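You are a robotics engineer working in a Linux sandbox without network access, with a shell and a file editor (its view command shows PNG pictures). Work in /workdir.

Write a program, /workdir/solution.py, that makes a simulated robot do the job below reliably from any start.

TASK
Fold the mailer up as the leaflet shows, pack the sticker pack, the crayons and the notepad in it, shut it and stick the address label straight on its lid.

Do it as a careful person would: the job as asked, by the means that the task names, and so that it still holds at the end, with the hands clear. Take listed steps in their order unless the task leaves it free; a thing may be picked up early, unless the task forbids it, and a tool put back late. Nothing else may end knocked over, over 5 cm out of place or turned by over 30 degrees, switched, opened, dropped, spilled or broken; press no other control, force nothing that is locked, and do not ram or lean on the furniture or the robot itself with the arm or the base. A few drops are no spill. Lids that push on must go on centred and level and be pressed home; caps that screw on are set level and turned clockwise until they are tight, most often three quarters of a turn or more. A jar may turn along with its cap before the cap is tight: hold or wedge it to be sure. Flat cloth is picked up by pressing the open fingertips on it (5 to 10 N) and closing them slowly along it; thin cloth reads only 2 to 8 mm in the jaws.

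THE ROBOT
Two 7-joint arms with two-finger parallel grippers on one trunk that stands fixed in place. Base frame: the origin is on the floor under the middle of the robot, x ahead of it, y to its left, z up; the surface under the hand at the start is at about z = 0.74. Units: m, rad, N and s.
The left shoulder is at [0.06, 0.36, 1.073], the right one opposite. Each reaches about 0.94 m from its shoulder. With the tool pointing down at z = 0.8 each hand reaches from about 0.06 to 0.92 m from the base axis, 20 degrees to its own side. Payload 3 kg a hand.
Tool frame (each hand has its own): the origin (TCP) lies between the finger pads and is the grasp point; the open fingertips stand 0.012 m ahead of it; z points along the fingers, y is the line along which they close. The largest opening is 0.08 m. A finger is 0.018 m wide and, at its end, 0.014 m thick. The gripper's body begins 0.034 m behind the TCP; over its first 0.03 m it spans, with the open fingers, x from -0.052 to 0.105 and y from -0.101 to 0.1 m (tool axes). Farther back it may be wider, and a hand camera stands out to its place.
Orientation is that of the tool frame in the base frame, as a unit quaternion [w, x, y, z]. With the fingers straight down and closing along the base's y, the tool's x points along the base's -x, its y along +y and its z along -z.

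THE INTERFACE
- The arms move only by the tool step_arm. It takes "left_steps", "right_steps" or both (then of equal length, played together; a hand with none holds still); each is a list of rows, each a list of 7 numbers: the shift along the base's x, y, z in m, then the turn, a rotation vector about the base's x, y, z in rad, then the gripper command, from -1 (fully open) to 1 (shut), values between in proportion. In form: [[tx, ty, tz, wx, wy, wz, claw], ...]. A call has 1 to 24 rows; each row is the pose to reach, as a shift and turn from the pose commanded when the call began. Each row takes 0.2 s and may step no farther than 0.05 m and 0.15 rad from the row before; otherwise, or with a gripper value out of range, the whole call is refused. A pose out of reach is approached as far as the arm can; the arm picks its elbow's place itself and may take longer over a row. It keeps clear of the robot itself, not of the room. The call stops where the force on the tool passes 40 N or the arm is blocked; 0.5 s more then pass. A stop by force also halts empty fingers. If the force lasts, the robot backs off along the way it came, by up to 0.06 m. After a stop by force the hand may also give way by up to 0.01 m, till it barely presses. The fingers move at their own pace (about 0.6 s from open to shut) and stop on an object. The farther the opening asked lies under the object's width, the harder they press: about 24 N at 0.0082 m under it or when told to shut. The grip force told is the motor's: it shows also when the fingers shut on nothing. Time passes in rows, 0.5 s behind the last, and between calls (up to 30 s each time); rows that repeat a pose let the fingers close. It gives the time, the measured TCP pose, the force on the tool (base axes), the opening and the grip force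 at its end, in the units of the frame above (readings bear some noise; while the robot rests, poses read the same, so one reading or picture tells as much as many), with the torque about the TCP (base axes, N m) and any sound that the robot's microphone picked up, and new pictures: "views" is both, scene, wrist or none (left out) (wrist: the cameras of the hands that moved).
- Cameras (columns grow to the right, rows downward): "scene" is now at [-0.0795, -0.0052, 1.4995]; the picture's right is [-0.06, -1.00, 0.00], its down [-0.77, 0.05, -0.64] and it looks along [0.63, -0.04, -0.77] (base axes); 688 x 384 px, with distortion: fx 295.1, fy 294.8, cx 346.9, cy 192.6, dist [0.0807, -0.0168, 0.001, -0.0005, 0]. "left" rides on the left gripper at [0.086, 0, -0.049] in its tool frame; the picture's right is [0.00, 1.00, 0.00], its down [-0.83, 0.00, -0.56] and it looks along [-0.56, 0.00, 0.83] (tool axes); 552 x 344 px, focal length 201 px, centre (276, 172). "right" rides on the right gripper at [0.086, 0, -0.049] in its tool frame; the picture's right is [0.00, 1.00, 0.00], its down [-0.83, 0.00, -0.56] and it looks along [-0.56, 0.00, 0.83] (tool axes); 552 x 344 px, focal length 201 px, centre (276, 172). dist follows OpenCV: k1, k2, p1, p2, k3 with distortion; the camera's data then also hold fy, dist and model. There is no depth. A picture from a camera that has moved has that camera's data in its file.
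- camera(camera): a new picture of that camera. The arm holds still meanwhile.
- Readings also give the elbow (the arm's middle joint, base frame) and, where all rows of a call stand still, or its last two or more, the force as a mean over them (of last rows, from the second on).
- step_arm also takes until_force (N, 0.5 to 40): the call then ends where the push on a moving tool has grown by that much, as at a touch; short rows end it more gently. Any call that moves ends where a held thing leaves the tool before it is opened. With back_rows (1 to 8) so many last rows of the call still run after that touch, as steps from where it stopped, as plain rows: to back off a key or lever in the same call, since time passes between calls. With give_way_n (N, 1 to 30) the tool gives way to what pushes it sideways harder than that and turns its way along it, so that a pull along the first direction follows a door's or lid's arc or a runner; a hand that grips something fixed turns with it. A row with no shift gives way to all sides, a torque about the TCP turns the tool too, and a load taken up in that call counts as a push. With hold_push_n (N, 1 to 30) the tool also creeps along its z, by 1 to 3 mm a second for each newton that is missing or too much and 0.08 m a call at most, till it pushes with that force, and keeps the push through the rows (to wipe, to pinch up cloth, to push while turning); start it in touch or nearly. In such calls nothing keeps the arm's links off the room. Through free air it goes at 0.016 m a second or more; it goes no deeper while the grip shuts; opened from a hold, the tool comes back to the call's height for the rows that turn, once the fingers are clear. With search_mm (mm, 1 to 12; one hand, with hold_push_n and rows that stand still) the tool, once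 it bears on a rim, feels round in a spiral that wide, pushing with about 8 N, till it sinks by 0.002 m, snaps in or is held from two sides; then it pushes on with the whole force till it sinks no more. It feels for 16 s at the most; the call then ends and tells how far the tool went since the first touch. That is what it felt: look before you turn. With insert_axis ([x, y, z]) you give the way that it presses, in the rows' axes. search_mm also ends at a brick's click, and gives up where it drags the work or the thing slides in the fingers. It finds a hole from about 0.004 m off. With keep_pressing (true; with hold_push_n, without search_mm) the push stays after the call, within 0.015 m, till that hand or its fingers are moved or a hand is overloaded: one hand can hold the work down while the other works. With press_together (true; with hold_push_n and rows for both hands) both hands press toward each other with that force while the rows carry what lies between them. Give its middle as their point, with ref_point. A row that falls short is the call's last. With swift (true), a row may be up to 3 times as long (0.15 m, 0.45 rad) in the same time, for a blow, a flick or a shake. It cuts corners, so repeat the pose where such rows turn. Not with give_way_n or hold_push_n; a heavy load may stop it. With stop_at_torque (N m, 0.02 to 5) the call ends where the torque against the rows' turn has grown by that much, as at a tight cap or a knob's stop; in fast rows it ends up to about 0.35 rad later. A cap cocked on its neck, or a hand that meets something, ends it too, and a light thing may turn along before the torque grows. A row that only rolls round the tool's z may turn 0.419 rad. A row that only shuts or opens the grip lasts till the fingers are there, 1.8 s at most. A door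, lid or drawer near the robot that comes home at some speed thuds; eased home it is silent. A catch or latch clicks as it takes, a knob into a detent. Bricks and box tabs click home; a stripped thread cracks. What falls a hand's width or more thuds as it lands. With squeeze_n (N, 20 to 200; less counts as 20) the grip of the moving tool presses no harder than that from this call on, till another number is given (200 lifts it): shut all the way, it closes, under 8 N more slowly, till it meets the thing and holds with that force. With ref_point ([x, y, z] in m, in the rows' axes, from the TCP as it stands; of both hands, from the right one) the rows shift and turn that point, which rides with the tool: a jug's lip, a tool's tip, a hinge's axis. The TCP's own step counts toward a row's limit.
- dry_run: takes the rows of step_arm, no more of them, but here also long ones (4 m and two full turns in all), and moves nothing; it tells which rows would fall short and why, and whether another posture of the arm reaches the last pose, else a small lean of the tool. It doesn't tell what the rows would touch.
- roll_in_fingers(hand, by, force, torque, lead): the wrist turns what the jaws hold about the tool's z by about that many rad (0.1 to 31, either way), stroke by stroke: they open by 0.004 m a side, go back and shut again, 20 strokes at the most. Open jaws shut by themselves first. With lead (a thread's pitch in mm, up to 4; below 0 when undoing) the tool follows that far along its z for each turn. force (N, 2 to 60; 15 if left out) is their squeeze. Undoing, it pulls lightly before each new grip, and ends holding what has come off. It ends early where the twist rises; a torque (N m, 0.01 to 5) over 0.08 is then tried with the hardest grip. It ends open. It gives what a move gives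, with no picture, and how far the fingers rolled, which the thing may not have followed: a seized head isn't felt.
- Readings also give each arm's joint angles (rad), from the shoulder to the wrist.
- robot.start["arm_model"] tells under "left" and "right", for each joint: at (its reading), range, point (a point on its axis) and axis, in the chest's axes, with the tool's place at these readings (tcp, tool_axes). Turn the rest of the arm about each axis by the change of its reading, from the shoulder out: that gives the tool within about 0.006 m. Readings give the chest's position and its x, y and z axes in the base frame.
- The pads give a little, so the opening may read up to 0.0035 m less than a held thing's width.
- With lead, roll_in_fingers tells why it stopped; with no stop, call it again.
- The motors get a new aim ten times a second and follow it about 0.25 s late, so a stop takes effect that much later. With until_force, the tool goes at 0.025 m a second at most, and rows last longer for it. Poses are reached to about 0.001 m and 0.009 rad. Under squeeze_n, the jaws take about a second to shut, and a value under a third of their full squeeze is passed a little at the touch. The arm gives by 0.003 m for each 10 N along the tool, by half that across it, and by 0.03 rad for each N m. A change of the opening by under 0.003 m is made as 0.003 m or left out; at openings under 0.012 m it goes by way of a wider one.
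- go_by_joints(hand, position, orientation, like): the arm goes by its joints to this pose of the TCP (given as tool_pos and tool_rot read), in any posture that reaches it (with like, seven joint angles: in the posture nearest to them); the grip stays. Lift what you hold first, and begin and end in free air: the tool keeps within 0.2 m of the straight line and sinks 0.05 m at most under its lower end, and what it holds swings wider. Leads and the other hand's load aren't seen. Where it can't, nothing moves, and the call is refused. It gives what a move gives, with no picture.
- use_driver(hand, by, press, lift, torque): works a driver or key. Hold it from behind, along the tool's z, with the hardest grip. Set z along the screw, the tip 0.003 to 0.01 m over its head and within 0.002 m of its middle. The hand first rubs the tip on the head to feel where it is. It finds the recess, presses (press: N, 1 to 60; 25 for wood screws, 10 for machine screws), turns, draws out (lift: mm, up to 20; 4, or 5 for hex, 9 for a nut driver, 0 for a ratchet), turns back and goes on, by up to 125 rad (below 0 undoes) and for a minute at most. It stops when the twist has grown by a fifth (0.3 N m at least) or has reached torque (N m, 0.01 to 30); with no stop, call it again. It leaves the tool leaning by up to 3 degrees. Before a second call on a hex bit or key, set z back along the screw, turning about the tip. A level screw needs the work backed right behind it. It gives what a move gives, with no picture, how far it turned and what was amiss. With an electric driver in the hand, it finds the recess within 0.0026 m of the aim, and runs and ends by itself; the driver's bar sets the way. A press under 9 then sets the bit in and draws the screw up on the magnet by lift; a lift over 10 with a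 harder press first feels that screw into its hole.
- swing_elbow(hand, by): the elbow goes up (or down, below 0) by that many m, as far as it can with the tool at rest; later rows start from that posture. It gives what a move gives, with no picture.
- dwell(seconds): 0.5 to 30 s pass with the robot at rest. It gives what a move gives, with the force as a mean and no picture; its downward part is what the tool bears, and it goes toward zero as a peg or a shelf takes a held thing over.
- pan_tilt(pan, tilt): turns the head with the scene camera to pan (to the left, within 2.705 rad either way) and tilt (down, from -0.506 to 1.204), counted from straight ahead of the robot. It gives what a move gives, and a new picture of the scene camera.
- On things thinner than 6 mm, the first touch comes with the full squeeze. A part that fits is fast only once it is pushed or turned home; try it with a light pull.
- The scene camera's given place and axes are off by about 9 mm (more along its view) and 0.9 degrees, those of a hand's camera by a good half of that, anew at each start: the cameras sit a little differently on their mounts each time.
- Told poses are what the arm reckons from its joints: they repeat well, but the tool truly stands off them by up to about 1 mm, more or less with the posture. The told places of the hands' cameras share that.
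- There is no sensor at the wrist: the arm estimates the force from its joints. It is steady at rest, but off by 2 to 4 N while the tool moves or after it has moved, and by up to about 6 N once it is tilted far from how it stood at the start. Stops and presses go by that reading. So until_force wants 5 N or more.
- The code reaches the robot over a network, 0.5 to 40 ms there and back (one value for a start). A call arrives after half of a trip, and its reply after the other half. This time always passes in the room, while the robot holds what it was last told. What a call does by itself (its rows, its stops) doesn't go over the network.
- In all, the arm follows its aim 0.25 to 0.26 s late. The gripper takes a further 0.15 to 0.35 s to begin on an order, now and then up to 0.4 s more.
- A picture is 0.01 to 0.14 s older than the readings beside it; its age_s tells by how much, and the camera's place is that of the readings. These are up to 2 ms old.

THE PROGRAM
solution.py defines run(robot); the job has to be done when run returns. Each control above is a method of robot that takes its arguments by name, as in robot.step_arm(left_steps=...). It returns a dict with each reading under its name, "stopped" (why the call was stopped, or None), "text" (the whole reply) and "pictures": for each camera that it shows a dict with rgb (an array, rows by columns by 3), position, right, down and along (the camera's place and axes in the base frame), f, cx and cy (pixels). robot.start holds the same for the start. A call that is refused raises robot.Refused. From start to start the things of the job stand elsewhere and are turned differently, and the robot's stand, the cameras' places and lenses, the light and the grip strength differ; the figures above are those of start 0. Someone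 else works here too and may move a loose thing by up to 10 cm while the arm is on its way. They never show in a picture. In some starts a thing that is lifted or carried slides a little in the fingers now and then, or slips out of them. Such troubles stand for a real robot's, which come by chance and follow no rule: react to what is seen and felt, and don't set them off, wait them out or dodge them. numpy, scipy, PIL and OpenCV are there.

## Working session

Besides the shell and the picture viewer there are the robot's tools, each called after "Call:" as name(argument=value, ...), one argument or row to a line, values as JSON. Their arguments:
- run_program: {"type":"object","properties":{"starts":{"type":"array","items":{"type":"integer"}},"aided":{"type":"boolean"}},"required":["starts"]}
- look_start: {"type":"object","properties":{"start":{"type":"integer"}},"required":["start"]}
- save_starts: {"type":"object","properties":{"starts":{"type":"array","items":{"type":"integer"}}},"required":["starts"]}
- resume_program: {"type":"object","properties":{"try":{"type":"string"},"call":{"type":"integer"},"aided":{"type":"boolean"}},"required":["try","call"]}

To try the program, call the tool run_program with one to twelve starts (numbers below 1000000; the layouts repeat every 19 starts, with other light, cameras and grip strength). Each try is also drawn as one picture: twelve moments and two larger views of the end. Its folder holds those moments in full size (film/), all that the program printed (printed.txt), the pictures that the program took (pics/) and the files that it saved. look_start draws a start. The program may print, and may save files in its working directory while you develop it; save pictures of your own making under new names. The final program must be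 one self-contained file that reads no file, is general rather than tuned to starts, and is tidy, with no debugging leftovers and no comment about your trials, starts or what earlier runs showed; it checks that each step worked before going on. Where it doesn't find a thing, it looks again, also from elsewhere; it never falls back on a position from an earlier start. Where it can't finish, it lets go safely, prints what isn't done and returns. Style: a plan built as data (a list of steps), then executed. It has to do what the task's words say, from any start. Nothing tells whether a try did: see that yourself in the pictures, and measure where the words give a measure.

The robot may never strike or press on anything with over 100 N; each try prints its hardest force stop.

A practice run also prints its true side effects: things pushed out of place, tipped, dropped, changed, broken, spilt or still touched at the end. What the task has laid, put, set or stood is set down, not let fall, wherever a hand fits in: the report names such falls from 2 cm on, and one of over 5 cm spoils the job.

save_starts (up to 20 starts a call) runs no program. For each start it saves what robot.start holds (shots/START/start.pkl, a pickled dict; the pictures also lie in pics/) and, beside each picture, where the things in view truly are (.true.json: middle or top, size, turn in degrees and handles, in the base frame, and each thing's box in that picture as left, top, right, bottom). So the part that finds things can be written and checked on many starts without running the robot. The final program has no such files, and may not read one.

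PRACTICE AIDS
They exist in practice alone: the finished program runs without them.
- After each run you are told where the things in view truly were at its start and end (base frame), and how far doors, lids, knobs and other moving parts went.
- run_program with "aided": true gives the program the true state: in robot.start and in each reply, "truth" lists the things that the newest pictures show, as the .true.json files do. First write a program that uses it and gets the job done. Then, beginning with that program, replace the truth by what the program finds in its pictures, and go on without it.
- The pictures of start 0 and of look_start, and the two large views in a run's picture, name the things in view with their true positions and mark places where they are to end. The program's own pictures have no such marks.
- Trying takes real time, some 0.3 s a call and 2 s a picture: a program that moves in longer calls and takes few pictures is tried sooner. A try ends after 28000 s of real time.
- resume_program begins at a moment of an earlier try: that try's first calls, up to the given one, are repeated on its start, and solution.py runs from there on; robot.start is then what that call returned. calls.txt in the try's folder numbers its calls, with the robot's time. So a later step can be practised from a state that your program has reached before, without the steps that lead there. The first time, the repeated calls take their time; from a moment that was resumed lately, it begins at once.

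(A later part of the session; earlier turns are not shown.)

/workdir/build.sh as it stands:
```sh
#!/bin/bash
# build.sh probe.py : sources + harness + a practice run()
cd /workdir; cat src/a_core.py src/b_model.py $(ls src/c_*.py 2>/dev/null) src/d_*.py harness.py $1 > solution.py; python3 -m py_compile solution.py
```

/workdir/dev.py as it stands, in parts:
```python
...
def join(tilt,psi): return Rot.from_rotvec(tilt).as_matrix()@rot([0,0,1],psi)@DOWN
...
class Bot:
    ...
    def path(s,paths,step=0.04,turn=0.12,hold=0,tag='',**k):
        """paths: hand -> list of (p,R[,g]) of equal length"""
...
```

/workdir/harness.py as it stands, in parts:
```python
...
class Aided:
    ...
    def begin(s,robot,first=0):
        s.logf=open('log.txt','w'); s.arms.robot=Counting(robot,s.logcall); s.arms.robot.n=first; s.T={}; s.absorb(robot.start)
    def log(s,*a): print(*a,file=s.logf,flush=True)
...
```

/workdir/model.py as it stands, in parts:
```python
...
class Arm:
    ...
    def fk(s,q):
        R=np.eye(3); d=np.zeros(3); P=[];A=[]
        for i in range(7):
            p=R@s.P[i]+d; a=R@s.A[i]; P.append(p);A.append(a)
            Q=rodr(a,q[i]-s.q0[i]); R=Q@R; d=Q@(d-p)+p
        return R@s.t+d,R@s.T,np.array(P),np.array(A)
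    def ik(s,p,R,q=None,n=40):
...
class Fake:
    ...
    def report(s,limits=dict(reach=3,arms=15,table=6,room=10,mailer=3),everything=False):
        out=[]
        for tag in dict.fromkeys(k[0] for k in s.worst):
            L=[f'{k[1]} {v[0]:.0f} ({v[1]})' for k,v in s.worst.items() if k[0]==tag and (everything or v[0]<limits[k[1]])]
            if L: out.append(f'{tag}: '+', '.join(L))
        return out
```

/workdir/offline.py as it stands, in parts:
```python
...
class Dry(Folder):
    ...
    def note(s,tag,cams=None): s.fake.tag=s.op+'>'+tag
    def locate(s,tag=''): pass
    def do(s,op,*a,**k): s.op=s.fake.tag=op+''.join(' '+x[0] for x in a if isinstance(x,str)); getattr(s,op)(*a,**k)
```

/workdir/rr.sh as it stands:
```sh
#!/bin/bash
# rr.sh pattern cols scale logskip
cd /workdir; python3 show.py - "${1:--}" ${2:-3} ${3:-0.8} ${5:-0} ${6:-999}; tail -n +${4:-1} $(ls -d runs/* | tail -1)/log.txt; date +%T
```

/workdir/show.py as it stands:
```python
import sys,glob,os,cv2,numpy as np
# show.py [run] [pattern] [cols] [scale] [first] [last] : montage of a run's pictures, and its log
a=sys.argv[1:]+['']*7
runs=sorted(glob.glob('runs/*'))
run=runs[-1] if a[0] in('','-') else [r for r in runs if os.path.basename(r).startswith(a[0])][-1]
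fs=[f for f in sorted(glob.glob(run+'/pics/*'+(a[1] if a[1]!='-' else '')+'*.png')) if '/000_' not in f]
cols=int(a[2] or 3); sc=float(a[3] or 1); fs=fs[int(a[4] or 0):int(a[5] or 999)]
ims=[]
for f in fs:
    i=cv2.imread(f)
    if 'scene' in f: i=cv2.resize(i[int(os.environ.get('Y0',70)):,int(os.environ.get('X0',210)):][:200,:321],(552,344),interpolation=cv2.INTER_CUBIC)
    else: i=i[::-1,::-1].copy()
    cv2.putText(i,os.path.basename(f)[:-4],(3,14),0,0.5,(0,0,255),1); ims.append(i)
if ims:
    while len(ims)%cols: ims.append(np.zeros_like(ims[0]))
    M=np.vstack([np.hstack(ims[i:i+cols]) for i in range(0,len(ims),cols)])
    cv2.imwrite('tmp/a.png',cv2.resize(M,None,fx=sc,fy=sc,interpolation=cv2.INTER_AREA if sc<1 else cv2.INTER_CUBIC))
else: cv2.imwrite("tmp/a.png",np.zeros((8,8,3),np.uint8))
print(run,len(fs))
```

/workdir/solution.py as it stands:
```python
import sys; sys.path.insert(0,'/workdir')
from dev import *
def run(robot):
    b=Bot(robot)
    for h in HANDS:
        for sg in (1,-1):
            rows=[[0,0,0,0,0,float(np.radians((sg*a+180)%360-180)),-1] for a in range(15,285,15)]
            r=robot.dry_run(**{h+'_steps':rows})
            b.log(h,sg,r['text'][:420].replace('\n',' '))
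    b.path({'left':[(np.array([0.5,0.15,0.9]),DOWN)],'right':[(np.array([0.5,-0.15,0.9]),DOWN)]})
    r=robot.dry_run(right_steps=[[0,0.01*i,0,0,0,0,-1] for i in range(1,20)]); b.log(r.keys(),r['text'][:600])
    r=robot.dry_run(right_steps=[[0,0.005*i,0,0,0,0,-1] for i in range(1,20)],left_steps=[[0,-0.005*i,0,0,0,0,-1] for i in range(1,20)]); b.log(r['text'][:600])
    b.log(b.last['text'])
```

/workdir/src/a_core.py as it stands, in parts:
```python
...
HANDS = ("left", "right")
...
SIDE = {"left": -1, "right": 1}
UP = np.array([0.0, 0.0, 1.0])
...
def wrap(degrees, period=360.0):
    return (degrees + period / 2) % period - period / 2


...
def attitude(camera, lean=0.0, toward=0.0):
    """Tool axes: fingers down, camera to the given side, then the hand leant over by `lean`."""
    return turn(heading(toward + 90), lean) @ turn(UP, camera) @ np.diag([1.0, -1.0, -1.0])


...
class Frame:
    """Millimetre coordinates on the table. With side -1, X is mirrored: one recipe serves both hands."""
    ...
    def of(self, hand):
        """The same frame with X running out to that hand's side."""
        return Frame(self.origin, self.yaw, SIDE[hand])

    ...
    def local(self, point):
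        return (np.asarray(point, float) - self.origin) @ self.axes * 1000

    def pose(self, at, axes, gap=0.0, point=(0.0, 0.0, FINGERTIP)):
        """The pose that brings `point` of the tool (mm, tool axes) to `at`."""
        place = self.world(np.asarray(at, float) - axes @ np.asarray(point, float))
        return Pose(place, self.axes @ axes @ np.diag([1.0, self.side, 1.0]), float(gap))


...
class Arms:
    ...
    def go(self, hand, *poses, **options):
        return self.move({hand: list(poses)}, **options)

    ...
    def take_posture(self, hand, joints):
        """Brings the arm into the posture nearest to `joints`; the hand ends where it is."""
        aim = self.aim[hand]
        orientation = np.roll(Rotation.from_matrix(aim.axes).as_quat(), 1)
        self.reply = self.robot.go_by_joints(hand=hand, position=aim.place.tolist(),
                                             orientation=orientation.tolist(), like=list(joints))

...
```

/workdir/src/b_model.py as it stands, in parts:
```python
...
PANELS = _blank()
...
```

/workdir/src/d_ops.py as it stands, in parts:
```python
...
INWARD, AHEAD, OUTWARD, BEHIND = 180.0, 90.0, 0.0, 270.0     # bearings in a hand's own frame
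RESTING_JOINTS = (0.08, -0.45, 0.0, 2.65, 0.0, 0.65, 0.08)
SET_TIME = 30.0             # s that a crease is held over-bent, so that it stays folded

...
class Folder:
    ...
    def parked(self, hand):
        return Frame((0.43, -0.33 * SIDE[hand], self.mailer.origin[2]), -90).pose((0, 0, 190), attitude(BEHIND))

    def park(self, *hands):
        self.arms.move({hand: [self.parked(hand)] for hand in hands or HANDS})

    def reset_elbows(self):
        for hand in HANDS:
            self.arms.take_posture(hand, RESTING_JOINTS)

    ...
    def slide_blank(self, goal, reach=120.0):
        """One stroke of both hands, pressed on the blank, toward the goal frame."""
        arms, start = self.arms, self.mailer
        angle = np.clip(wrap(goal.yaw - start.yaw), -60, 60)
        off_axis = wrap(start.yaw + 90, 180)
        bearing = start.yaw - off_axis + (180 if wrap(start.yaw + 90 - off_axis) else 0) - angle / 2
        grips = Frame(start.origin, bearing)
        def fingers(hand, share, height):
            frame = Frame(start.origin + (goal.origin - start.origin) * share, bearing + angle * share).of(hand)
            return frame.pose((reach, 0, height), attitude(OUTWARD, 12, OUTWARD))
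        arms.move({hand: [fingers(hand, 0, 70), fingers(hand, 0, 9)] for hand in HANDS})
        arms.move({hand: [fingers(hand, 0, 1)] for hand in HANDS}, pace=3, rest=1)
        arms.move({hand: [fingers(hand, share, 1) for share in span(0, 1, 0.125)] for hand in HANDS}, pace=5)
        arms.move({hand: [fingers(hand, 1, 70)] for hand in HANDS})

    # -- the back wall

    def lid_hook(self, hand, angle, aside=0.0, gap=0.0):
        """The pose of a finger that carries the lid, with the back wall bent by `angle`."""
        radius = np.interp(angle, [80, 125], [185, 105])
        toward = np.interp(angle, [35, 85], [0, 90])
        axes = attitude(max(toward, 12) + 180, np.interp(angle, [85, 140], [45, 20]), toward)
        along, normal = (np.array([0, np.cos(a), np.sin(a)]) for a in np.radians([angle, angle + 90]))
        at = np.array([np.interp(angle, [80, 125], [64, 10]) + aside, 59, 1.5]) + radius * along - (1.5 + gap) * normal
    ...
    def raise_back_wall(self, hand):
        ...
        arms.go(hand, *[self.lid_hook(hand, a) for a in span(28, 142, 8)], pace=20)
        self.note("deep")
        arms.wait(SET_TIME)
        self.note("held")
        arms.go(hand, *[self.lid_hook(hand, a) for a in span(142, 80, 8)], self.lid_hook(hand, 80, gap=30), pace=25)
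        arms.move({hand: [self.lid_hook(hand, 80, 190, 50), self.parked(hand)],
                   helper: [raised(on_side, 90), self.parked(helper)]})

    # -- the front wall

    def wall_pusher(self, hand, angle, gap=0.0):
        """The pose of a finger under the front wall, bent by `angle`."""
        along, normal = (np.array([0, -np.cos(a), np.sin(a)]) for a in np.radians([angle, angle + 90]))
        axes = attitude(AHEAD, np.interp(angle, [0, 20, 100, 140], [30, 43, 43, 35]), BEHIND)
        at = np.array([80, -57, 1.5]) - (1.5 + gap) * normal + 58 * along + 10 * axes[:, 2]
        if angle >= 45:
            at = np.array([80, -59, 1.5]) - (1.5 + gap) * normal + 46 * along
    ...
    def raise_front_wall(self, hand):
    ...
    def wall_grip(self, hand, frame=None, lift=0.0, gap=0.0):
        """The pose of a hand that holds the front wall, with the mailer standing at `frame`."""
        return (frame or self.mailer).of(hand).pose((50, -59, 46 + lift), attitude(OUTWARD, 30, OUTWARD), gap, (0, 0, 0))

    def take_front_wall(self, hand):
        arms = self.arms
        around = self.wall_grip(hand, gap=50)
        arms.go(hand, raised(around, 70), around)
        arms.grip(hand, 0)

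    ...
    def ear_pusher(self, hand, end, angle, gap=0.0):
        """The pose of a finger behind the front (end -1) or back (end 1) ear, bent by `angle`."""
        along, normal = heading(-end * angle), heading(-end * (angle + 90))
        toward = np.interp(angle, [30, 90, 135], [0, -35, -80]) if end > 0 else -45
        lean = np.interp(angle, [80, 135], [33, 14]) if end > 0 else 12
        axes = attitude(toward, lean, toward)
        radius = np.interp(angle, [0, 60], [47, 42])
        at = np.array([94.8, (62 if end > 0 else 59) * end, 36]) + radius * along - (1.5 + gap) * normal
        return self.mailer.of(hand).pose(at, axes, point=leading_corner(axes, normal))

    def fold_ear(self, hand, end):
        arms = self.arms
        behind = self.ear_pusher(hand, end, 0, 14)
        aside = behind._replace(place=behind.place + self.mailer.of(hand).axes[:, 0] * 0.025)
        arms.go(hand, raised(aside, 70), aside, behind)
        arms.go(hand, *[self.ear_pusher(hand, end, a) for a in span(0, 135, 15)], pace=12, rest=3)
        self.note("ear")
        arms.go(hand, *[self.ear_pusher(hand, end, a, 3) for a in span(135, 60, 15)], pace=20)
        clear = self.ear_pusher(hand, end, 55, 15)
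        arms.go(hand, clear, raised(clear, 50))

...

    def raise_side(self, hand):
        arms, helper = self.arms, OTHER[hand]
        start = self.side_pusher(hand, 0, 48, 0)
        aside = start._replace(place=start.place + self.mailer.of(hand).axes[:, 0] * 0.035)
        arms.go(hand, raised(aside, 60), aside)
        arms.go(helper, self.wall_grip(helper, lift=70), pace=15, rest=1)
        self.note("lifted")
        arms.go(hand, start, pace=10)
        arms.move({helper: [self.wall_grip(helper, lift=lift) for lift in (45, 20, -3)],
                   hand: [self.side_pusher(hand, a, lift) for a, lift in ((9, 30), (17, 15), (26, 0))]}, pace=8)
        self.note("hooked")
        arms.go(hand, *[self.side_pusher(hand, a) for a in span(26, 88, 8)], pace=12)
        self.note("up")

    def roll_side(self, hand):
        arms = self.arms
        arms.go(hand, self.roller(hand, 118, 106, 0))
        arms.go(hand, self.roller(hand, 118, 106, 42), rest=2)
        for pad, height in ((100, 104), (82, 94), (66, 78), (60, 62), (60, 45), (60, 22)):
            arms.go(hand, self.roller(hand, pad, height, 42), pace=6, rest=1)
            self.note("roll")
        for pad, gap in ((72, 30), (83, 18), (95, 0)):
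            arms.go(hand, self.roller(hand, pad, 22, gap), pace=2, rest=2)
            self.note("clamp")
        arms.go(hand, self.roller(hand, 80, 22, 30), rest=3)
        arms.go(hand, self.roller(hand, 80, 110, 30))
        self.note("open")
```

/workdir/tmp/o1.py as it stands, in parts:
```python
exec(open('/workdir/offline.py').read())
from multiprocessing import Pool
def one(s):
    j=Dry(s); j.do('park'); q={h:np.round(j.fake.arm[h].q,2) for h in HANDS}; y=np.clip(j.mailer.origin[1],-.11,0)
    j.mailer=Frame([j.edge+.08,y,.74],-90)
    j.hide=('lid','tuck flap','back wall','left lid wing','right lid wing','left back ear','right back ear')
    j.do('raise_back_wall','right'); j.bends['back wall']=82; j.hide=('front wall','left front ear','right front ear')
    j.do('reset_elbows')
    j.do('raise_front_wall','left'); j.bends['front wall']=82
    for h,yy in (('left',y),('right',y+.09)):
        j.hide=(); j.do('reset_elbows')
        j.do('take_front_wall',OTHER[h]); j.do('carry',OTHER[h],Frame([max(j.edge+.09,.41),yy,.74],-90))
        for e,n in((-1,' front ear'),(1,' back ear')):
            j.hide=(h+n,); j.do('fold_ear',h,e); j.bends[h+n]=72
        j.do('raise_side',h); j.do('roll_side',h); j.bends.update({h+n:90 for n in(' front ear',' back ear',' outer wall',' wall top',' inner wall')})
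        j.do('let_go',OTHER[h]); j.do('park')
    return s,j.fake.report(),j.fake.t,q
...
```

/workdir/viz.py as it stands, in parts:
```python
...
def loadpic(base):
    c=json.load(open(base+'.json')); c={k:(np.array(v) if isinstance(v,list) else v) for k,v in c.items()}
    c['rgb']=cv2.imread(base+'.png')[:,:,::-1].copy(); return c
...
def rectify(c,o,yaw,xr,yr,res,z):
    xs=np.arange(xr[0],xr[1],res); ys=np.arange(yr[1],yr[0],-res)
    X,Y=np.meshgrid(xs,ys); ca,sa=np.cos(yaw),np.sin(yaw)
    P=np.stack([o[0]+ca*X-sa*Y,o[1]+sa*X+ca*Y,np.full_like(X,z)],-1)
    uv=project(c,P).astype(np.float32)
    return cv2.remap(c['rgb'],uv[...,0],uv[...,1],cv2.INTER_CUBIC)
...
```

```bash
cd /workdir && cat > tmp/o2.py <<'EOF'
exec(open('/workdir/offline.py').read())
j=Dry(0); j.do('park'); j.do('reset_elbows'); j.mailer=Frame([.41,-.02,.74],-90)
print(np.round(j.fake.arm['right'].lim,2).T, np.round(j.fake.arm['left'].lim,2).T)
f=j.fake.step_arm
def g(**k):
    r=f(**k); print(j.fake.tag,*[f"{h[0]} {np.round(j.fake.arm[h].q,2)} w{np.round(j.mailer.local(j.fake.arm[h].fk(j.fake.arm[h].q)[2][4]))}" for h in HANDS if h+'_steps' in k]); return r
j.fake.step_arm=g
j.do('take_front_wall','left'); j.do('fold_ear','right',-1); j.do('fold_ear','right',1); j.do('raise_side','right');j.do('roll_side','right')
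print(j.fake.report())
EOF
python3 tmp/o2.py | cut -c1-200 | awk 'NR<20 || NR>27'
```

```text
[[-2.86 -1.73 -2.86  0.1  -2.86 -0.58 -3.65]
 [ 2.86  1.73  2.86  3.04  2.86  3.12  2.08]] [[-2.86 -1.73 -2.86  0.1  -2.86 -0.58 -3.65]
 [ 2.86  1.73  2.86  3.04  2.86  3.12  2.08]]
take_front_wall l l [ 0.92  0.34 -0.04  2.5   1.9   0.36 -2.53] w[ -91. -109.  261.]
take_front_wall l l [ 0.92  0.34 -0.04  2.5   1.9   0.36 -2.53] w[ -91. -109.  261.]
fold_ear r r [ 0.8   0.28  0.06  2.62  2.36 -0.04 -2.29] w[  83. -130.  260.]
fold_ear r r [ 0.27  0.5   0.58  2.34  2.08 -0.31 -2.14] w[ 23. -70. 260.]
fold_ear r>ear r [ 0.24  0.4   0.5   2.48  2.05 -0.19 -2.17] w[ 82. -70. 259.]
fold_ear r>ear r [-0.29  0.38  1.03  2.52  2.16 -0.36 -2.34] w[ 91. -68. 311.]
fold_ear r r [-0.76  1.21  1.24  2.09  2.   -0.58 -3.65] w[193. 120. 261.]
fold_ear r r [ 0.75  0.55 -0.    2.11  2.7  -0.3  -2.16] w[ 10.   7. 258.]
fold_ear r r [ 0.74  0.55  0.01  2.12  2.66 -0.3  -2.12] w[  9.   4. 257.]
fold_ear r>ear r [ 0.78  0.36 -0.3   2.52  1.91  0.51 -2.58] w[171. -22. 255.]
fold_ear r>ear r [ 0.76  0.2  -0.33  2.58  1.63  0.49 -2.4 ] w[191. -25. 300.]
raise_side r r [ 0.63  0.25 -0.47  2.72  1.46  0.63 -2.78] w[292. -46. 262.]
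raise_side r l [ 0.92  0.11 -0.03  2.61  1.58  0.32 -2.19] w[-109. -131.  321.]
raise_side r>lifted r [ 0.69  0.26 -0.41  2.7   1.53  0.6  -2.74] w[258. -49. 262.]
raise_side r>lifted l [ 0.92  0.35 -0.04  2.49  1.91  0.36 -2.54] w[ -91. -108.  259.] r [ 0.71  0.24 -0.4   2.71  1.53  0.59 -2.71] w[248. -52. 266.]
raise_side r>hooked r [ 0.93  0.02 -0.31  2.76  0.6   0.3   0.05] w[ 165. -103.  318.]
roll_side r>roll r [ 0.81  0.37 -0.05  2.57  1.06  0.17 -0.28] w[101. -97. 239.]
roll_side r>clamp r [ 0.8   0.36 -0.05  2.58  1.06  0.17 -0.29] w[105. -96. 241.]
roll_side r>clamp r [ 0.8   0.35 -0.06  2.59  1.06  0.17 -0.29] w[108. -96. 242.]
roll_side r>clamp r [ 0.79  0.36 -0.05  2.58  1.07  0.16 -0.31] w[107. -96. 240.]
roll_side r>clamp r [ 0.99  0.04 -0.33  2.71  0.51  0.32  0.17] w[148. -99. 320.]
['fold_ear r: reach -34 (r j6), arms -26 (bar/cap)', 'fold_ear r>ear: arms -23 (bar/cap)', 'roll_side r>roll: arms -15 (cap/bar)', 'roll_side r>clamp: arms -10 (cap/bar)']
```

```bash
cd /workdir && python3 - <<'EOF'
s=open('src/d_ops.py').read()
s=s.replace("pose((50, -59, 46 + lift), attitude(OUTWARD, 30, OUTWARD), gap, (0, 0, 0))","pose((GX, -59, 46 + lift), attitude(OUTWARD, GL, OUTWARD), gap, (0, 0, 0))")
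s=s.replace("SET_TIME = 30.0 ","GX, GL = 70, 0\nSET_TIME = 30.0 ")
s=s.replace('''        lean = np.interp(angle, [80, 135], [33, 14]) if end > 0 else 12
        axes = attitude(toward, lean, toward)''','''        lean = np.interp(angle, [60, 125], [35, 0]) if end > 0 else 0
        axes = attitude(toward, lean, OUTWARD)''')
s=s.replace("toward = np.interp(angle, [30, 90, 135], [0, -35, -80]) if end > 0 else -45","toward = np.interp(angle, [30, 80, 125], [0, -30, -90]) if end > 0 else -50")
s=s.replace("np.interp(angle, [0, 60], [47, 42])","np.interp(angle, [0, 60], [50, 42])")
open('src/d_ops.py','w').write(s)
EOF
cat > tmp/o2.py <<'EOF'
exec(open('/workdir/offline.py').read())
from multiprocessing import Pool
def one(a):
    global GX,GL
    x,y,GX,GL=a
    j=Dry(0); j.fake.obst=[]; j.do('park'); j.do('reset_elbows'); j.mailer=Frame([x,y,.74],-90); j.bends={'front wall':90,'back wall':84}
    j.do('take_front_wall','left'); h='right'
    for e,n in((-1,' front ear'),(1,' back ear')):
        j.hide=(h+n,); j.do('fold_ear',h,e); j.bends[h+n]=72
    j.hide=(h+' front ear',h+' back ear'); j.do('raise_side','right');j.do('roll_side','right')
    return a,j.fake.report()
with Pool(2) as p:
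    for a,r in p.imap(one,[(x,y,gx,gl) for x in (.41,.48) for y in (-.08,0,.08) for gx,gl in((70,0),(70,15))]): print(a,' ; '.join(r))
EOF
python3 tmp/o2.py | sed 's/fold_ear/FE/g; s/roll_side/RS/g; s/take_front_wall/TW/g'
```

```text
(0.41, -0.08, 70, 0) FE r: reach 0 (r j4), arms -34 (l6/bar), mailer -1 (r box/m right lid wing) ; FE r>ear: arms -32 (l6/bar), mailer -1 (r box/m right lid wing) ; RS r>roll: arms -15 (l6/bar) ; RS r>clamp: arms -8 (l6/bar)
(0.41, -0.08, 70, 15) FE r: reach 0 (r j4), arms 3 (bar/bar), mailer -1 (r box/m right lid wing) ; FE r>ear: arms 5 (bar/bar), mailer -1 (r box/m right lid wing)
(0.41, 0, 70, 0) FE r: arms -3 (box/slab), mailer -1 (r box/m right lid wing) ; FE r>ear: arms -1 (box/slab), mailer -1 (r box/m right lid wing) ; RS r>roll: arms 10 (box/slab)
(0.41, 0, 70, 15) FE r: arms -41 (bar/bar), mailer -1 (r box/m right lid wing) ; FE r>ear: arms -40 (bar/bar), mailer -1 (r box/m right lid wing)
(0.41, 0.08, 70, 0) FE r: arms -3 (box/slab), mailer -1 (r box/m right lid wing) ; FE r>ear: arms -1 (box/slab), mailer -1 (r box/m right lid wing) ; RS r>roll: arms 10 (box/slab)
(0.41, 0.08, 70, 15) FE r: arms -27 (cap/bar), mailer -1 (r box/m right lid wing) ; FE r>ear: arms -24 (cap/bar), mailer -1 (r box/m right lid wing) ; raise_side r>hooked: arms 13 (bar/slab) ; RS r: arms 13 (bar/slab) ; RS r>roll: arms 12 (bar/slab) ; RS r>clamp: arms -4 (bar/slab)
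(0.48, -0.08, 70, 0) FE r: arms -15 (l6/bar), mailer -1 (r box/m right lid wing) ; FE r>ear: arms -12 (l6/bar), mailer -1 (r box/m right lid wing) ; RS r>roll: arms 10 (box/slab)
(0.48, -0.08, 70, 15) FE r: arms 10 (box/slab), mailer -1 (r box/m right lid wing) ; FE r>ear: arms 12 (box/slab), mailer -1 (r box/m right lid wing)
(0.48, 0, 70, 0) FE r: arms -3 (box/slab), mailer -1 (r box/m right lid wing) ; FE r>ear: arms -1 (box/slab), mailer -1 (r box/m right lid wing) ; RS r>roll: arms 10 (box/slab)
(0.48, 0, 70, 15) FE r: arms -17 (bar/bar), mailer -1 (r box/m right lid wing) ; FE r>ear: arms -16 (bar/bar), mailer -1 (r box/m right lid wing) ; RS r>roll: arms 11 (bar/bar)
(0.48, 0.08, 70, 0) FE r: arms -3 (box/slab), mailer -1 (r box/m right lid wing) ; FE r>ear: arms -1 (box/slab), mailer -1 (r box/m right lid wing) ; RS r>roll: arms 10 (box/slab)
(0.48, 0.08, 70, 15) FE r: arms -28 (bar/bar), mailer -1 (r box/m right lid wing) ; FE r>ear: arms -26 (bar/bar), mailer -1 (r box/m right lid wing)
```

```bash
cd /workdir && cat >> offline.py <<'EOF'
def swung(pose,deg,h='right'):
    """joints for pose with the elbow swung outward by about deg"""
    a=model.Arm(h); q,e=a.ik(pose.place,pose.axes,np.array(RESTING_JOINTS),100)
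    def ang(q):
        P=a.fk(q)[2]; u=P[4]-P[1]; u/=np.linalg.norm(u); up=UP-u*u[2]; up/=np.linalg.norm(up); out=np.cross(u,up)*SIDE[h]
        return np.degrees(np.arctan2((P[3]-P[1])@out,(P[3]-P[1])@up))
    for i in range(400):
        d=deg-ang(q)
        if abs(d)<.5: break
        t,T,P,A=a.fk(q); J=np.vstack([np.cross(A,t-P).T,A.T]); n=np.linalg.svd(J)[2][-1]
        n*=np.sign((ang(q+1e-3*n)-ang(q))*d); q,e=a.ik(pose.place,pose.axes,q+n*min(.05,abs(d)/100),3)
    return q,a.fk(q)[2][3]
EOF
cat > tmp/o2.py <<'EOF'
exec(open('/workdir/offline.py').read())
from multiprocessing import Pool
j=Dry(0); Q={}
for d in (0,20,40,55):
    Q[d],e=swung(j.parked('right'),d); print(d,np.round(Q[d],2),np.round(e,2),np.round(swung(j.parked('left'),d,'left')[0],2))
def one(a):
    global GX,GL,RESTING_JOINTS
    x,y,GX,GL,d=a; RESTING_JOINTS=Q[d]
    j=Dry(0); j.fake.obst=[]; j.do('park'); j.do('reset_elbows'); j.mailer=Frame([x,y,.74],-90); j.bends={'front wall':90,'back wall':84}
    j.do('take_front_wall','left'); h='right'
    for e,n in((-1,' front ear'),(1,' back ear')):
        j.hide=(h+n,); j.do('fold_ear',h,e); j.bends[h+n]=72
    j.hide=(h+' front ear',h+' back ear'); j.do('raise_side','right');j.do('roll_side','right')
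    return a,j.fake.report(dict(reach=0,arms=20,table=6,room=10,mailer=-5))
with Pool(2) as p:
    for a,r in p.imap(one,[(x,y,gx,gl,d) for d in (20,40) for x in (.41,.48) for y in (-.08,.08) for gx,gl in((75,0),(75,15))]): print(a,' ; '.join(r))
EOF
python3 tmp/o2.py | sed 's/fold_ear/FE/g; s/roll_side/RS/g; s/take_front_wall/TW/g'
```

```text
0 [ 0.08 -0.32  0.    2.79  0.    0.67  0.08] [ 0.04 -0.36  1.4 ] [ 0.08 -0.32  0.    2.79  0.    0.67  0.08]
20 [ 0.86 -0.45 -0.85  2.77 -0.5   0.75  0.44] [ 0.05 -0.47  1.38] [ 0.86 -0.45 -0.85  2.77 -0.5   0.75  0.44]
40 [ 1.19 -0.73 -1.19  2.72 -0.86  0.95  0.71] [ 0.06 -0.56  1.33] [ 1.19 -0.73 -1.19  2.72 -0.86  0.95  0.71]
55 [ 1.31 -0.97 -1.29  2.7  -1.06  1.14  0.84] [ 0.07 -0.62  1.27] [ 1.31 -0.97 -1.29  2.7  -1.06  1.14  0.84]
(0.41, -0.08, 75, 0, 20) FE r: arms -5 (l6/bar) ; FE r>ear: arms -2 (l6/bar) ; RS r>roll: arms 15 (box/slab)
(0.41, -0.08, 75, 15, 20) FE r: arms 15 (box/slab) ; FE r>ear: arms 17 (box/slab)
(0.41, 0.08, 75, 0, 20) FE r: arms -61 (bar/bar) ; FE r>ear: arms -58 (bar/bar) ; RS r: arms 20 (bar/bar) ; RS r>roll: arms -42 (bar/bar) ; RS r>clamp: arms -37 (bar/bar)
(0.41, 0.08, 75, 15, 20) FE r: arms 15 (box/slab) ; FE r>ear: arms 17 (box/slab)
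(0.48, -0.08, 75, 0, 20) FE r: arms -36 (l6/bar) ; FE r>ear: arms -35 (l6/bar) ; RS r>roll: arms -10 (l6/bar) ; RS r>clamp: arms -3 (l6/bar)
(0.48, -0.08, 75, 15, 20) FE r: arms -64 (bar/bar) ; FE r>ear: arms -61 (bar/bar) ; RS r>roll: arms -22 (bar/cap) ; RS r>clamp: arms -11 (bar/cap)
(0.48, 0.08, 75, 0, 20) FE r: arms -70 (cap/bar) ; FE r>ear: arms -67 (cap/bar) ; raise_side r>hooked: arms 13 (bar/bar) ; RS r: arms 11 (bar/bar) ; RS r>roll: arms -45 (bar/bar) ; RS r>clamp: arms -41 (bar/bar)
(0.48, 0.08, 75, 15, 20) FE r: arms 15 (box/slab) ; FE r>ear: arms 17 (box/slab)
(0.41, -0.08, 75, 0, 40) FE r: arms 1 (box/slab) ; FE r>ear: arms 3 (box/slab) ; RS r>roll: arms 15 (box/slab)
(0.41, -0.08, 75, 15, 40) FE r: arms 15 (box/slab) ; FE r>ear: arms 17 (box/slab)
(0.41, 0.08, 75, 0, 40) FE r: arms 1 (box/slab) ; FE r>ear: arms 3 (box/slab) ; RS r>roll: arms 15 (box/slab)
(0.41, 0.08, 75, 15, 40) FE r: arms 15 (box/slab) ; FE r>ear: arms 17 (box/slab)
(0.48, -0.08, 75, 0, 40) FE r: arms 1 (box/slab) ; FE r>ear: arms 3 (box/slab) ; RS r>roll: arms 15 (box/slab)
(0.48, -0.08, 75, 15, 40) FE r: arms 15 (box/slab) ; FE r>ear: arms 17 (box/slab)
(0.48, 0.08, 75, 0, 40) FE r: arms 1 (box/slab) ; FE r>ear: arms 3 (box/slab) ; RS r>roll: arms 15 (box/slab)
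(0.48, 0.08, 75, 15, 40) FE r: arms 15 (box/slab) ; FE r>ear: arms 17 (box/slab)
```

```bash
cd /workdir && python3 - <<'EOF'
s=open('src/d_ops.py').read()
s=s.replace("RESTING_JOINTS = (0.08, -0.45, 0.0, 2.65, 0.0, 0.65, 0.08)","ELBOWS_UP = (0.08, -0.32, 0.0, 2.79, 0.0, 0.67, 0.08)\nELBOWS_OUT = (1.19, -0.73, -1.19, 2.72, -0.86, 0.95, 0.71)")
s=s.replace('''    def reset_elbows(self):
        for hand in HANDS:
            self.arms.take_posture(hand, RESTING_JOINTS)''','''    def set_elbows(self, joints):
        for hand in HANDS:
            self.arms.take_posture(hand, joints)''')
s=s.replace("GX, GL = 70, 0","GX, GL = 75, 15")
s=s.replace('''        off_axis = wrap(start.yaw + 90, 180)
        bearing = start.yaw - off_axis + (180 if wrap(start.yaw + 90 - off_axis) else 0) - angle / 2
        grips = Frame(start.origin, bearing)
''','''        bearing = start.yaw
''')
open('src/d_ops.py','w').write(s)
EOF
sed -i 's/RESTING_JOINTS/ELBOWS_UP/' offline.py
cat > tmp/p.py <<'EOF'
class J(Aided,Folder): pass
def run(robot):
    j=J(robot); j.begin(robot); a=j.arms
    m=j.T['mailer']; j.mailer=Frame([*m['centre'][:2],.74],m['yaw'])
    j.park(); j.note('start')
    for h,at in (('right',(130,20,110)),('right',(50,250,110)),('right',(60,110,110)),('right',(60,-20,110))):
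        a.go(h,j.mailer.of(h).pose(at,attitude(BEHIND,25,AHEAD))); j.note('survey',(h,))
    j.park(); j.set_elbows(ELBOWS_OUT); j.note('elbows')
    goal=Frame([.295+.117-.035,-.08,.74],-90)
    for i in range(4):
        err=goal.local(j.mailer.origin); dy=wrap(goal.yaw-j.mailer.yaw); j.log('err',err.round(),dy)
        if abs(err[1])<4 and abs(dy)<3: break
        j.slide_blank(Frame(j.mailer.origin+(goal.origin-j.mailer.origin)*1.1,j.mailer.yaw+dy*1.1))
        j.locate()
    j.park(); j.set_elbows(ELBOWS_UP); j.locate('BACK')
    j.raise_back_wall('right'); j.locate('FRONT')
    j.raise_front_wall('left'); j.set_elbows(ELBOWS_OUT); j.locate('SIDES')
EOF
./build.sh tmp/p.py
```

```text
(no output)
```

Call:
run_program(
  starts=[0],
  aided=true,
)

```text
start 0: the program crashed; ended at 121 s after 56 calls; force stops 1, the hardest at 40 N; side effects: mailer is still touched; mailer front is still touched; picture: runs/027_start0/film.png
truly, at the start (base frame, m): mailer middle [0.471, -0.109, 0.741], turned -103.0 degrees; sticker pack middle [0.639, 0.254, 0.752], turned -17.0 degrees; mailer inside top [0.475, -0.11, 0.743], turned -103.0 degrees; crayons middle [0.662, 0.329, 0.753], turned -15.0 degrees; notepad middle [0.616, 0.176, 0.752], turned -18.0 degrees; address label middle [0.531, -0.439, 0.815], turned -89.0 degrees; order tray middle [0.64, 0.255, 0.745], turned -17.0 degrees; mailer left inner wall middle [0.516, 0.078, 0.741], turned to 0.0 degrees (shut 90.0, open 0.0); mailer right wall top middle [0.434, -0.264, 0.741], turned to 0.0 degrees (shut 90.0, open 0.0); mailer right outer wall middle [0.441, -0.233, 0.741], turned to -0.0 degrees (shut 90.0, open 0.0); mailer right back ear middle [0.527, -0.247, 0.741],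 turned to 0.0 degrees (shut 90.0, open 0.0); mailer right inner wall middle [0.426, -0.295, 0.741], turned to 0.0 degrees (shut 90.0, open 0.0); mailer left wall top middle [0.508, 0.047, 0.741], turned to 0.0 degrees (shut 90.0, open 0.0); mailer right front ear middle [0.358, -0.206, 0.741], turned to -0.0 degrees (shut 90.0, open 0.0); mailer right lid wing middle [0.616, -0.255, 0.741], turned to 0.0 degrees (shut 90.0, open 0.0); label feeder middle [0.572, -0.438, 0.777], turned -89.0 degrees
truly, at the end (base frame, m): mailer middle [0.373, -0.059, 0.743], turned -84.0 degrees; sticker pack middle [0.639, 0.254, 0.752], turned -17.0 degrees; mailer inside top [0.377, -0.059, 0.744], turned -84.0 degrees; crayons middle [0.662, 0.329, 0.753], turned -15.0 degrees; notepad middle [0.616, 0.176, 0.752], turned -18.0 degrees; address label middle [0.531, -0.439, 0.815], turned -89.0 degrees; mailer left front ear middle [0.275, 0.053, 0.75], turned to 1.1 degrees (shut 90.0, open 0.0); mailer right outer wall middle [0.386, -0.186, 0.743], turned to 0.2 degrees (shut 90.0, open 0.0); mailer front wall middle [0.286, -0.068, 0.75], turned to 11.5 degrees (shut 90.0, open 0.0); mailer back wall middle [0.461, -0.051, 0.742], turned to 0.9 degrees (shut 90.0, open 0.0); mailer right back ear middle [0.471, -0.171, 0.742], turned to 0.1 degrees (shut 90.0, open 0.0); mailer right wall top middle [0.389, -0.218, 0.743], turned to 0.4 degrees (shut 90.0, open 0.0); mailer right front ear middle [0.299, -0.188, 0.749], turned to 0.1 degrees (shut 90.0, open 0.0); mailer left outer wall middle [0.36, 0.068, 0.743], turned to 0.1 degrees (shut 90.0, open 0.0); mailer right inner wall middle [0.392, -0.25, 0.743], turned to -0.0 degrees (shut 90.0, open 0.0); mailer left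 wall top middle [0.357, 0.1, 0.743], turned to -0.6 degrees (shut 90.0, open 0.0)
truly, parts that move: mailer left inner wall turns from 90 (shut) to 0 (open) degrees: 0 at the start, 0 to 0.7 on the way, 0.6 at the end; mailer right wall top turns from 90 (shut) to 0 (open) degrees: 0 at the start, 0 to 0.5 on the way, 0.4 at the end; mailer right outer wall turns from 90 (shut) to 0 (open) degrees: -0 at the start, -0.2 to 0.2 on the way, 0.2 at the end; mailer right back ear turns from 90 (shut) to 0 (open) degrees: 0 at the start, 0 to 0.1 on the way, 0.1 at the end; mailer right inner wall turns from 90 (shut) to 0 (open) degrees: 0 at the start, 0 to 0 on the way, -0 at the end; mailer left wall top turns from 90 (shut) to 0 (open) degrees: 0 at the start, -0.6 to 0.4 on the way, -0.6 at the end; mailer right front ear turns from 90 (shut) to 0 (open) degrees: -0 at the start, -0 to 0.1 on the way, 0.1 at the end; mailer right lid wing turns from 90 (shut) to 0 (open) degrees: 0 at the start, 0 to 1 on the way, 1 at the end
Traceback (most recent call last):
  File "solution.py", line 496, in run
    j.raise_front_wall('left'); j.set_elbows(ELBOWS_OUT); j.locate('SIDES')
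    ~~~~~~~~~~~~~~~~~~^^^^^^^^
  File "solution.py", line 350, in raise_front_wall
    arms.go(hand, *[self.wall_pusher(hand, a) for a in span(0, 141, 10)], pace=12)
    ~~~~~~~^^^^^^^^^^^^^^^^^^^^^^^^^^^^^^^^^^^^^^^^^^^^^^^^^^^^^^^^^^^^^^^^^^^^^^^
  File "solution.py", line 168, in go
    return self.move({hand: list(poses)}, **options)
           ~~~~~~~~~^^^^^^^^^^^^^^^^^^^^^^^^^^^^^^^^
  File "solution.py", line 159, in move
    raise Trouble("a move was stopped: " + self.reply["stopped"])
<run_path>.Trouble: a move was stopped: stopped in row 5 (right hand): the force on the tool passed its limit at 40 N (the readings are from after the stop); the commanded pose is now the measured one
```

```bash
cd /workdir && ./rr.sh scene 4 0.6 | grep -v '^[0-9]* t=[^A-Za-z]* l [^a-z]*F[^a-z]*o[0-9]* | r [^a-z]*o[0-9]*  $' | cut -c1-220
```

```text
runs/027_start0 10
  #2 start: [mailer [0 0 1] yaw 0 tilt 0] | l -418,-139,190 F -0,1,0 o0 | r 224,9,190 F -1,1,-0 o0
  #4 survey: [mailer [0 0 1] yaw 0 tilt 0] | l -418,-139,190 F 0,-1,1 o0 | r 130,20,110 F 1,-1,-2 o0
  #6 survey: [mailer [0 0 1] yaw 0 tilt 0] | l -418,-139,190 F -0,1,1 o0 | r 50,250,110 F 1,-1,-0 o0
  #8 survey: [mailer [0 0 1] yaw 0 tilt 0] | l -418,-139,190 F -1,0,0 o0 | r 60,110,110 F 2,-0,-2 o0
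  #10 survey: [mailer [0 0 1] yaw 0 tilt 0] | l -418,-139,190 F 1,-0,0 o0 | r 61,-20,110 F 0,-1,-2 o0
  #14 elbows: [mailer [0 0 1] yaw 0 tilt 0] | l -419,-139,190 F 1,-0,0 o0 | r 225,10,190 F 1,-1,0 o0
err [29. 94.  0.] 13.0
  #20 locate: [mailer [ -9 -94   2] yaw 10 tilt 0] | l -125,-138,69 F -0,-0,-0 o0 | r 109,-78,69 F -1,0,-0 o0
err [-1.  4.  0.] 3.0
  #25 locate: [mailer [ 1 -3  2] yaw 3 tilt 0] | l -119,-11,69 F -0,1,-0 o0 | r 121,3,70 F 0,-0,0 o0
err [0. 1. 0.] 0.0
  #29 BACK: [mailer [0 0 2] yaw 0 tilt 0] | l -410,52,190 F -1,-1,-0 o0 | r 250,52,190 F 1,1,-1 o0
  #32 seesaw: [mailer [ 0 -3 23] yaw 0 tilt 13] FW=-3 | l -30,-112,-1 F -2,-1,7 o0 | r 120,244,19 F -1,-2,3 o0
  #40 stage 1: [mailer [-20  -8   1] yaw 8 tilt 0] | l -20,-24,3 F -4,-3,16 o0 | r 68,239,83 F -1,-2,1 o0
  #46 deep: [mailer [-20  -8   2] yaw 8 tilt 0] | l -188,0,2 F -5,0,25 o70 | r 10,-15,65 F -0,1,-1 o0
  #48 held: [mailer [-20  -9   2] yaw 8 tilt 0] | l -188,0,2 F -4,0,26 o70 | r 10,-14,65 F -0,1,-1 o0
  #51 FRONT: [mailer [-20  -9   2] yaw 8 tilt 0] | l -411,52,190 F 1,-1,2 o0 | r 250,52,190 F 0,1,0 o0
56 t=121 l -81,-113,5 F -2,1,0 o0 | r 47,7,5 F 2,1,4 o70 stopped in row 5 (right hand): the force on the tool passed its limit  
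11:25:29
```

View /workdir/tmp/a.png

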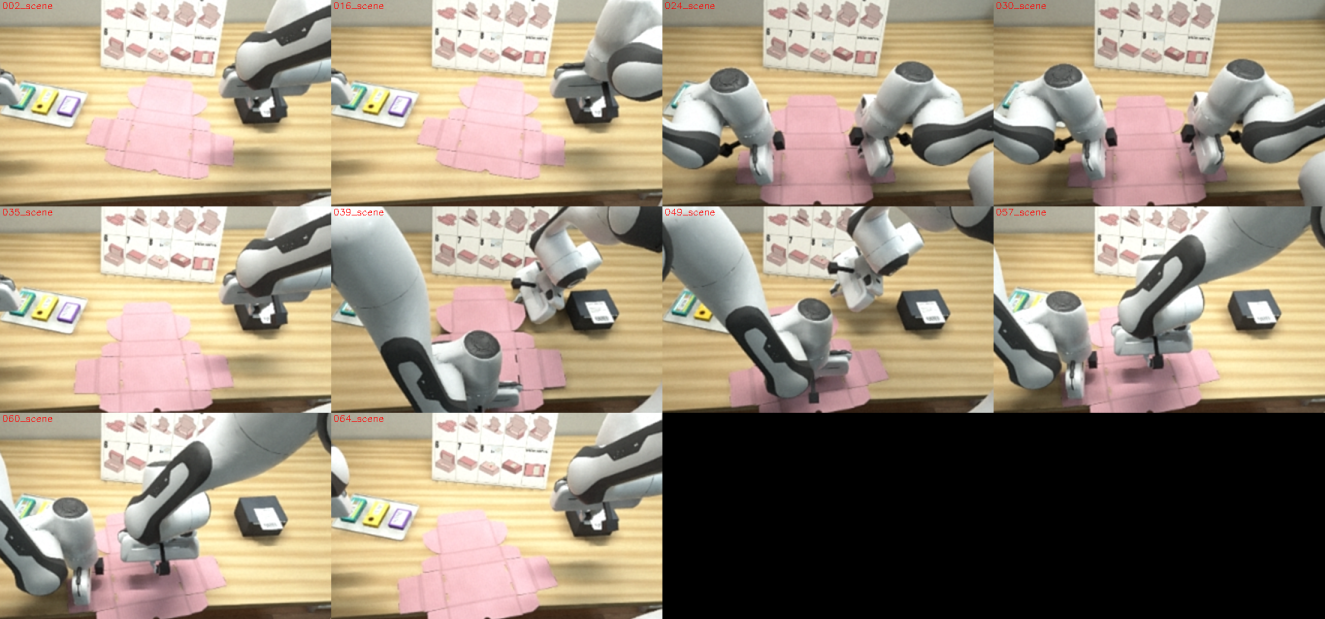

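```bash
cd /workdir && tail -6 runs/027_start0/log.txt | cut -c1-150; ls runs/027_start0/film; cat > tmp/outline.py <<'EOF'
import sys; sys.path.insert(0,'/workdir')
from viz import *
import glob,json
exec(open('src/a_core.py').read()+open('src/b_model.py').read())
fs=sorted(glob.glob('runs/027_start0/pics/*right.png'))[1:]
ims=[]
for f,(xr,yr) in zip([fs[1],fs[2],fs[3],fs[0]],[((0,.16),(.13,.30)),((.0,.16),(.03,.2)),((-.02,.16),(-.125,.045)),((.09,.24),(-.085,.085))]):
    c=loadpic(f[:-4]); im=rectify(c,[.471,-.109],np.radians(-103),xr,yr,.0005,.743)[:,:,::-1].copy()[:340]
    for p in PANELS.values():
        q=np.c_[(p.outline[:,0]-xr[0]*1000)*2,(yr[1]*1000-p.outline[:,1])*2]; cv2.polylines(im,[np.round(q).astype(np.int32)],True,(255,0,0),1)
    ims.append(im)
cv2.imwrite('tmp/b.png',np.hstack(ims))
f=sorted(glob.glob('runs/027_start0/film/*'))[-1]; print(f,cv2.imread(f).shape)
EOF
python3 tmp/outline.py
```

```text
  #51 FRONT: [mailer [-20  -9   2] yaw 8 tilt 0] | l -411,52,190 F 1,-1,2 o0 | r 250,52,190 F 0,1,0 o0
52 t=116 l -80,-132,53 F -1,0,3 o0 | r 48,5,83 F 1,1,-1 o70  
53 t=118 l -80,-118,-16 F 0,1,1 o0 | r 48,5,33 F -0,1,0 o70  
54 t=118 l -80,-118,-16 F 0,1,1 o0 | r 48,4,8 F -0,1,1 o70  
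55 t=120 l -80,-118,-16 F 0,1,1 o0 | r 48,5,3 F 1,-6,24 o70  
56 t=121 l -81,-113,5 F -2,1,0 o0 | r 47,7,5 F 2,1,4 o70 stopped in row 5 (right hand): the force on the tool passed its limit  
00_0s.png
01_8s.png
02_20s.png
03_28s.png
04_34s.png
05_42s.png
06_54s.png
07_60s.png
08_72s.png
09_104s.png
10_111s.png
11_121s.png
runs/027_start0/film/11_121s.png (400, 640, 3)
```

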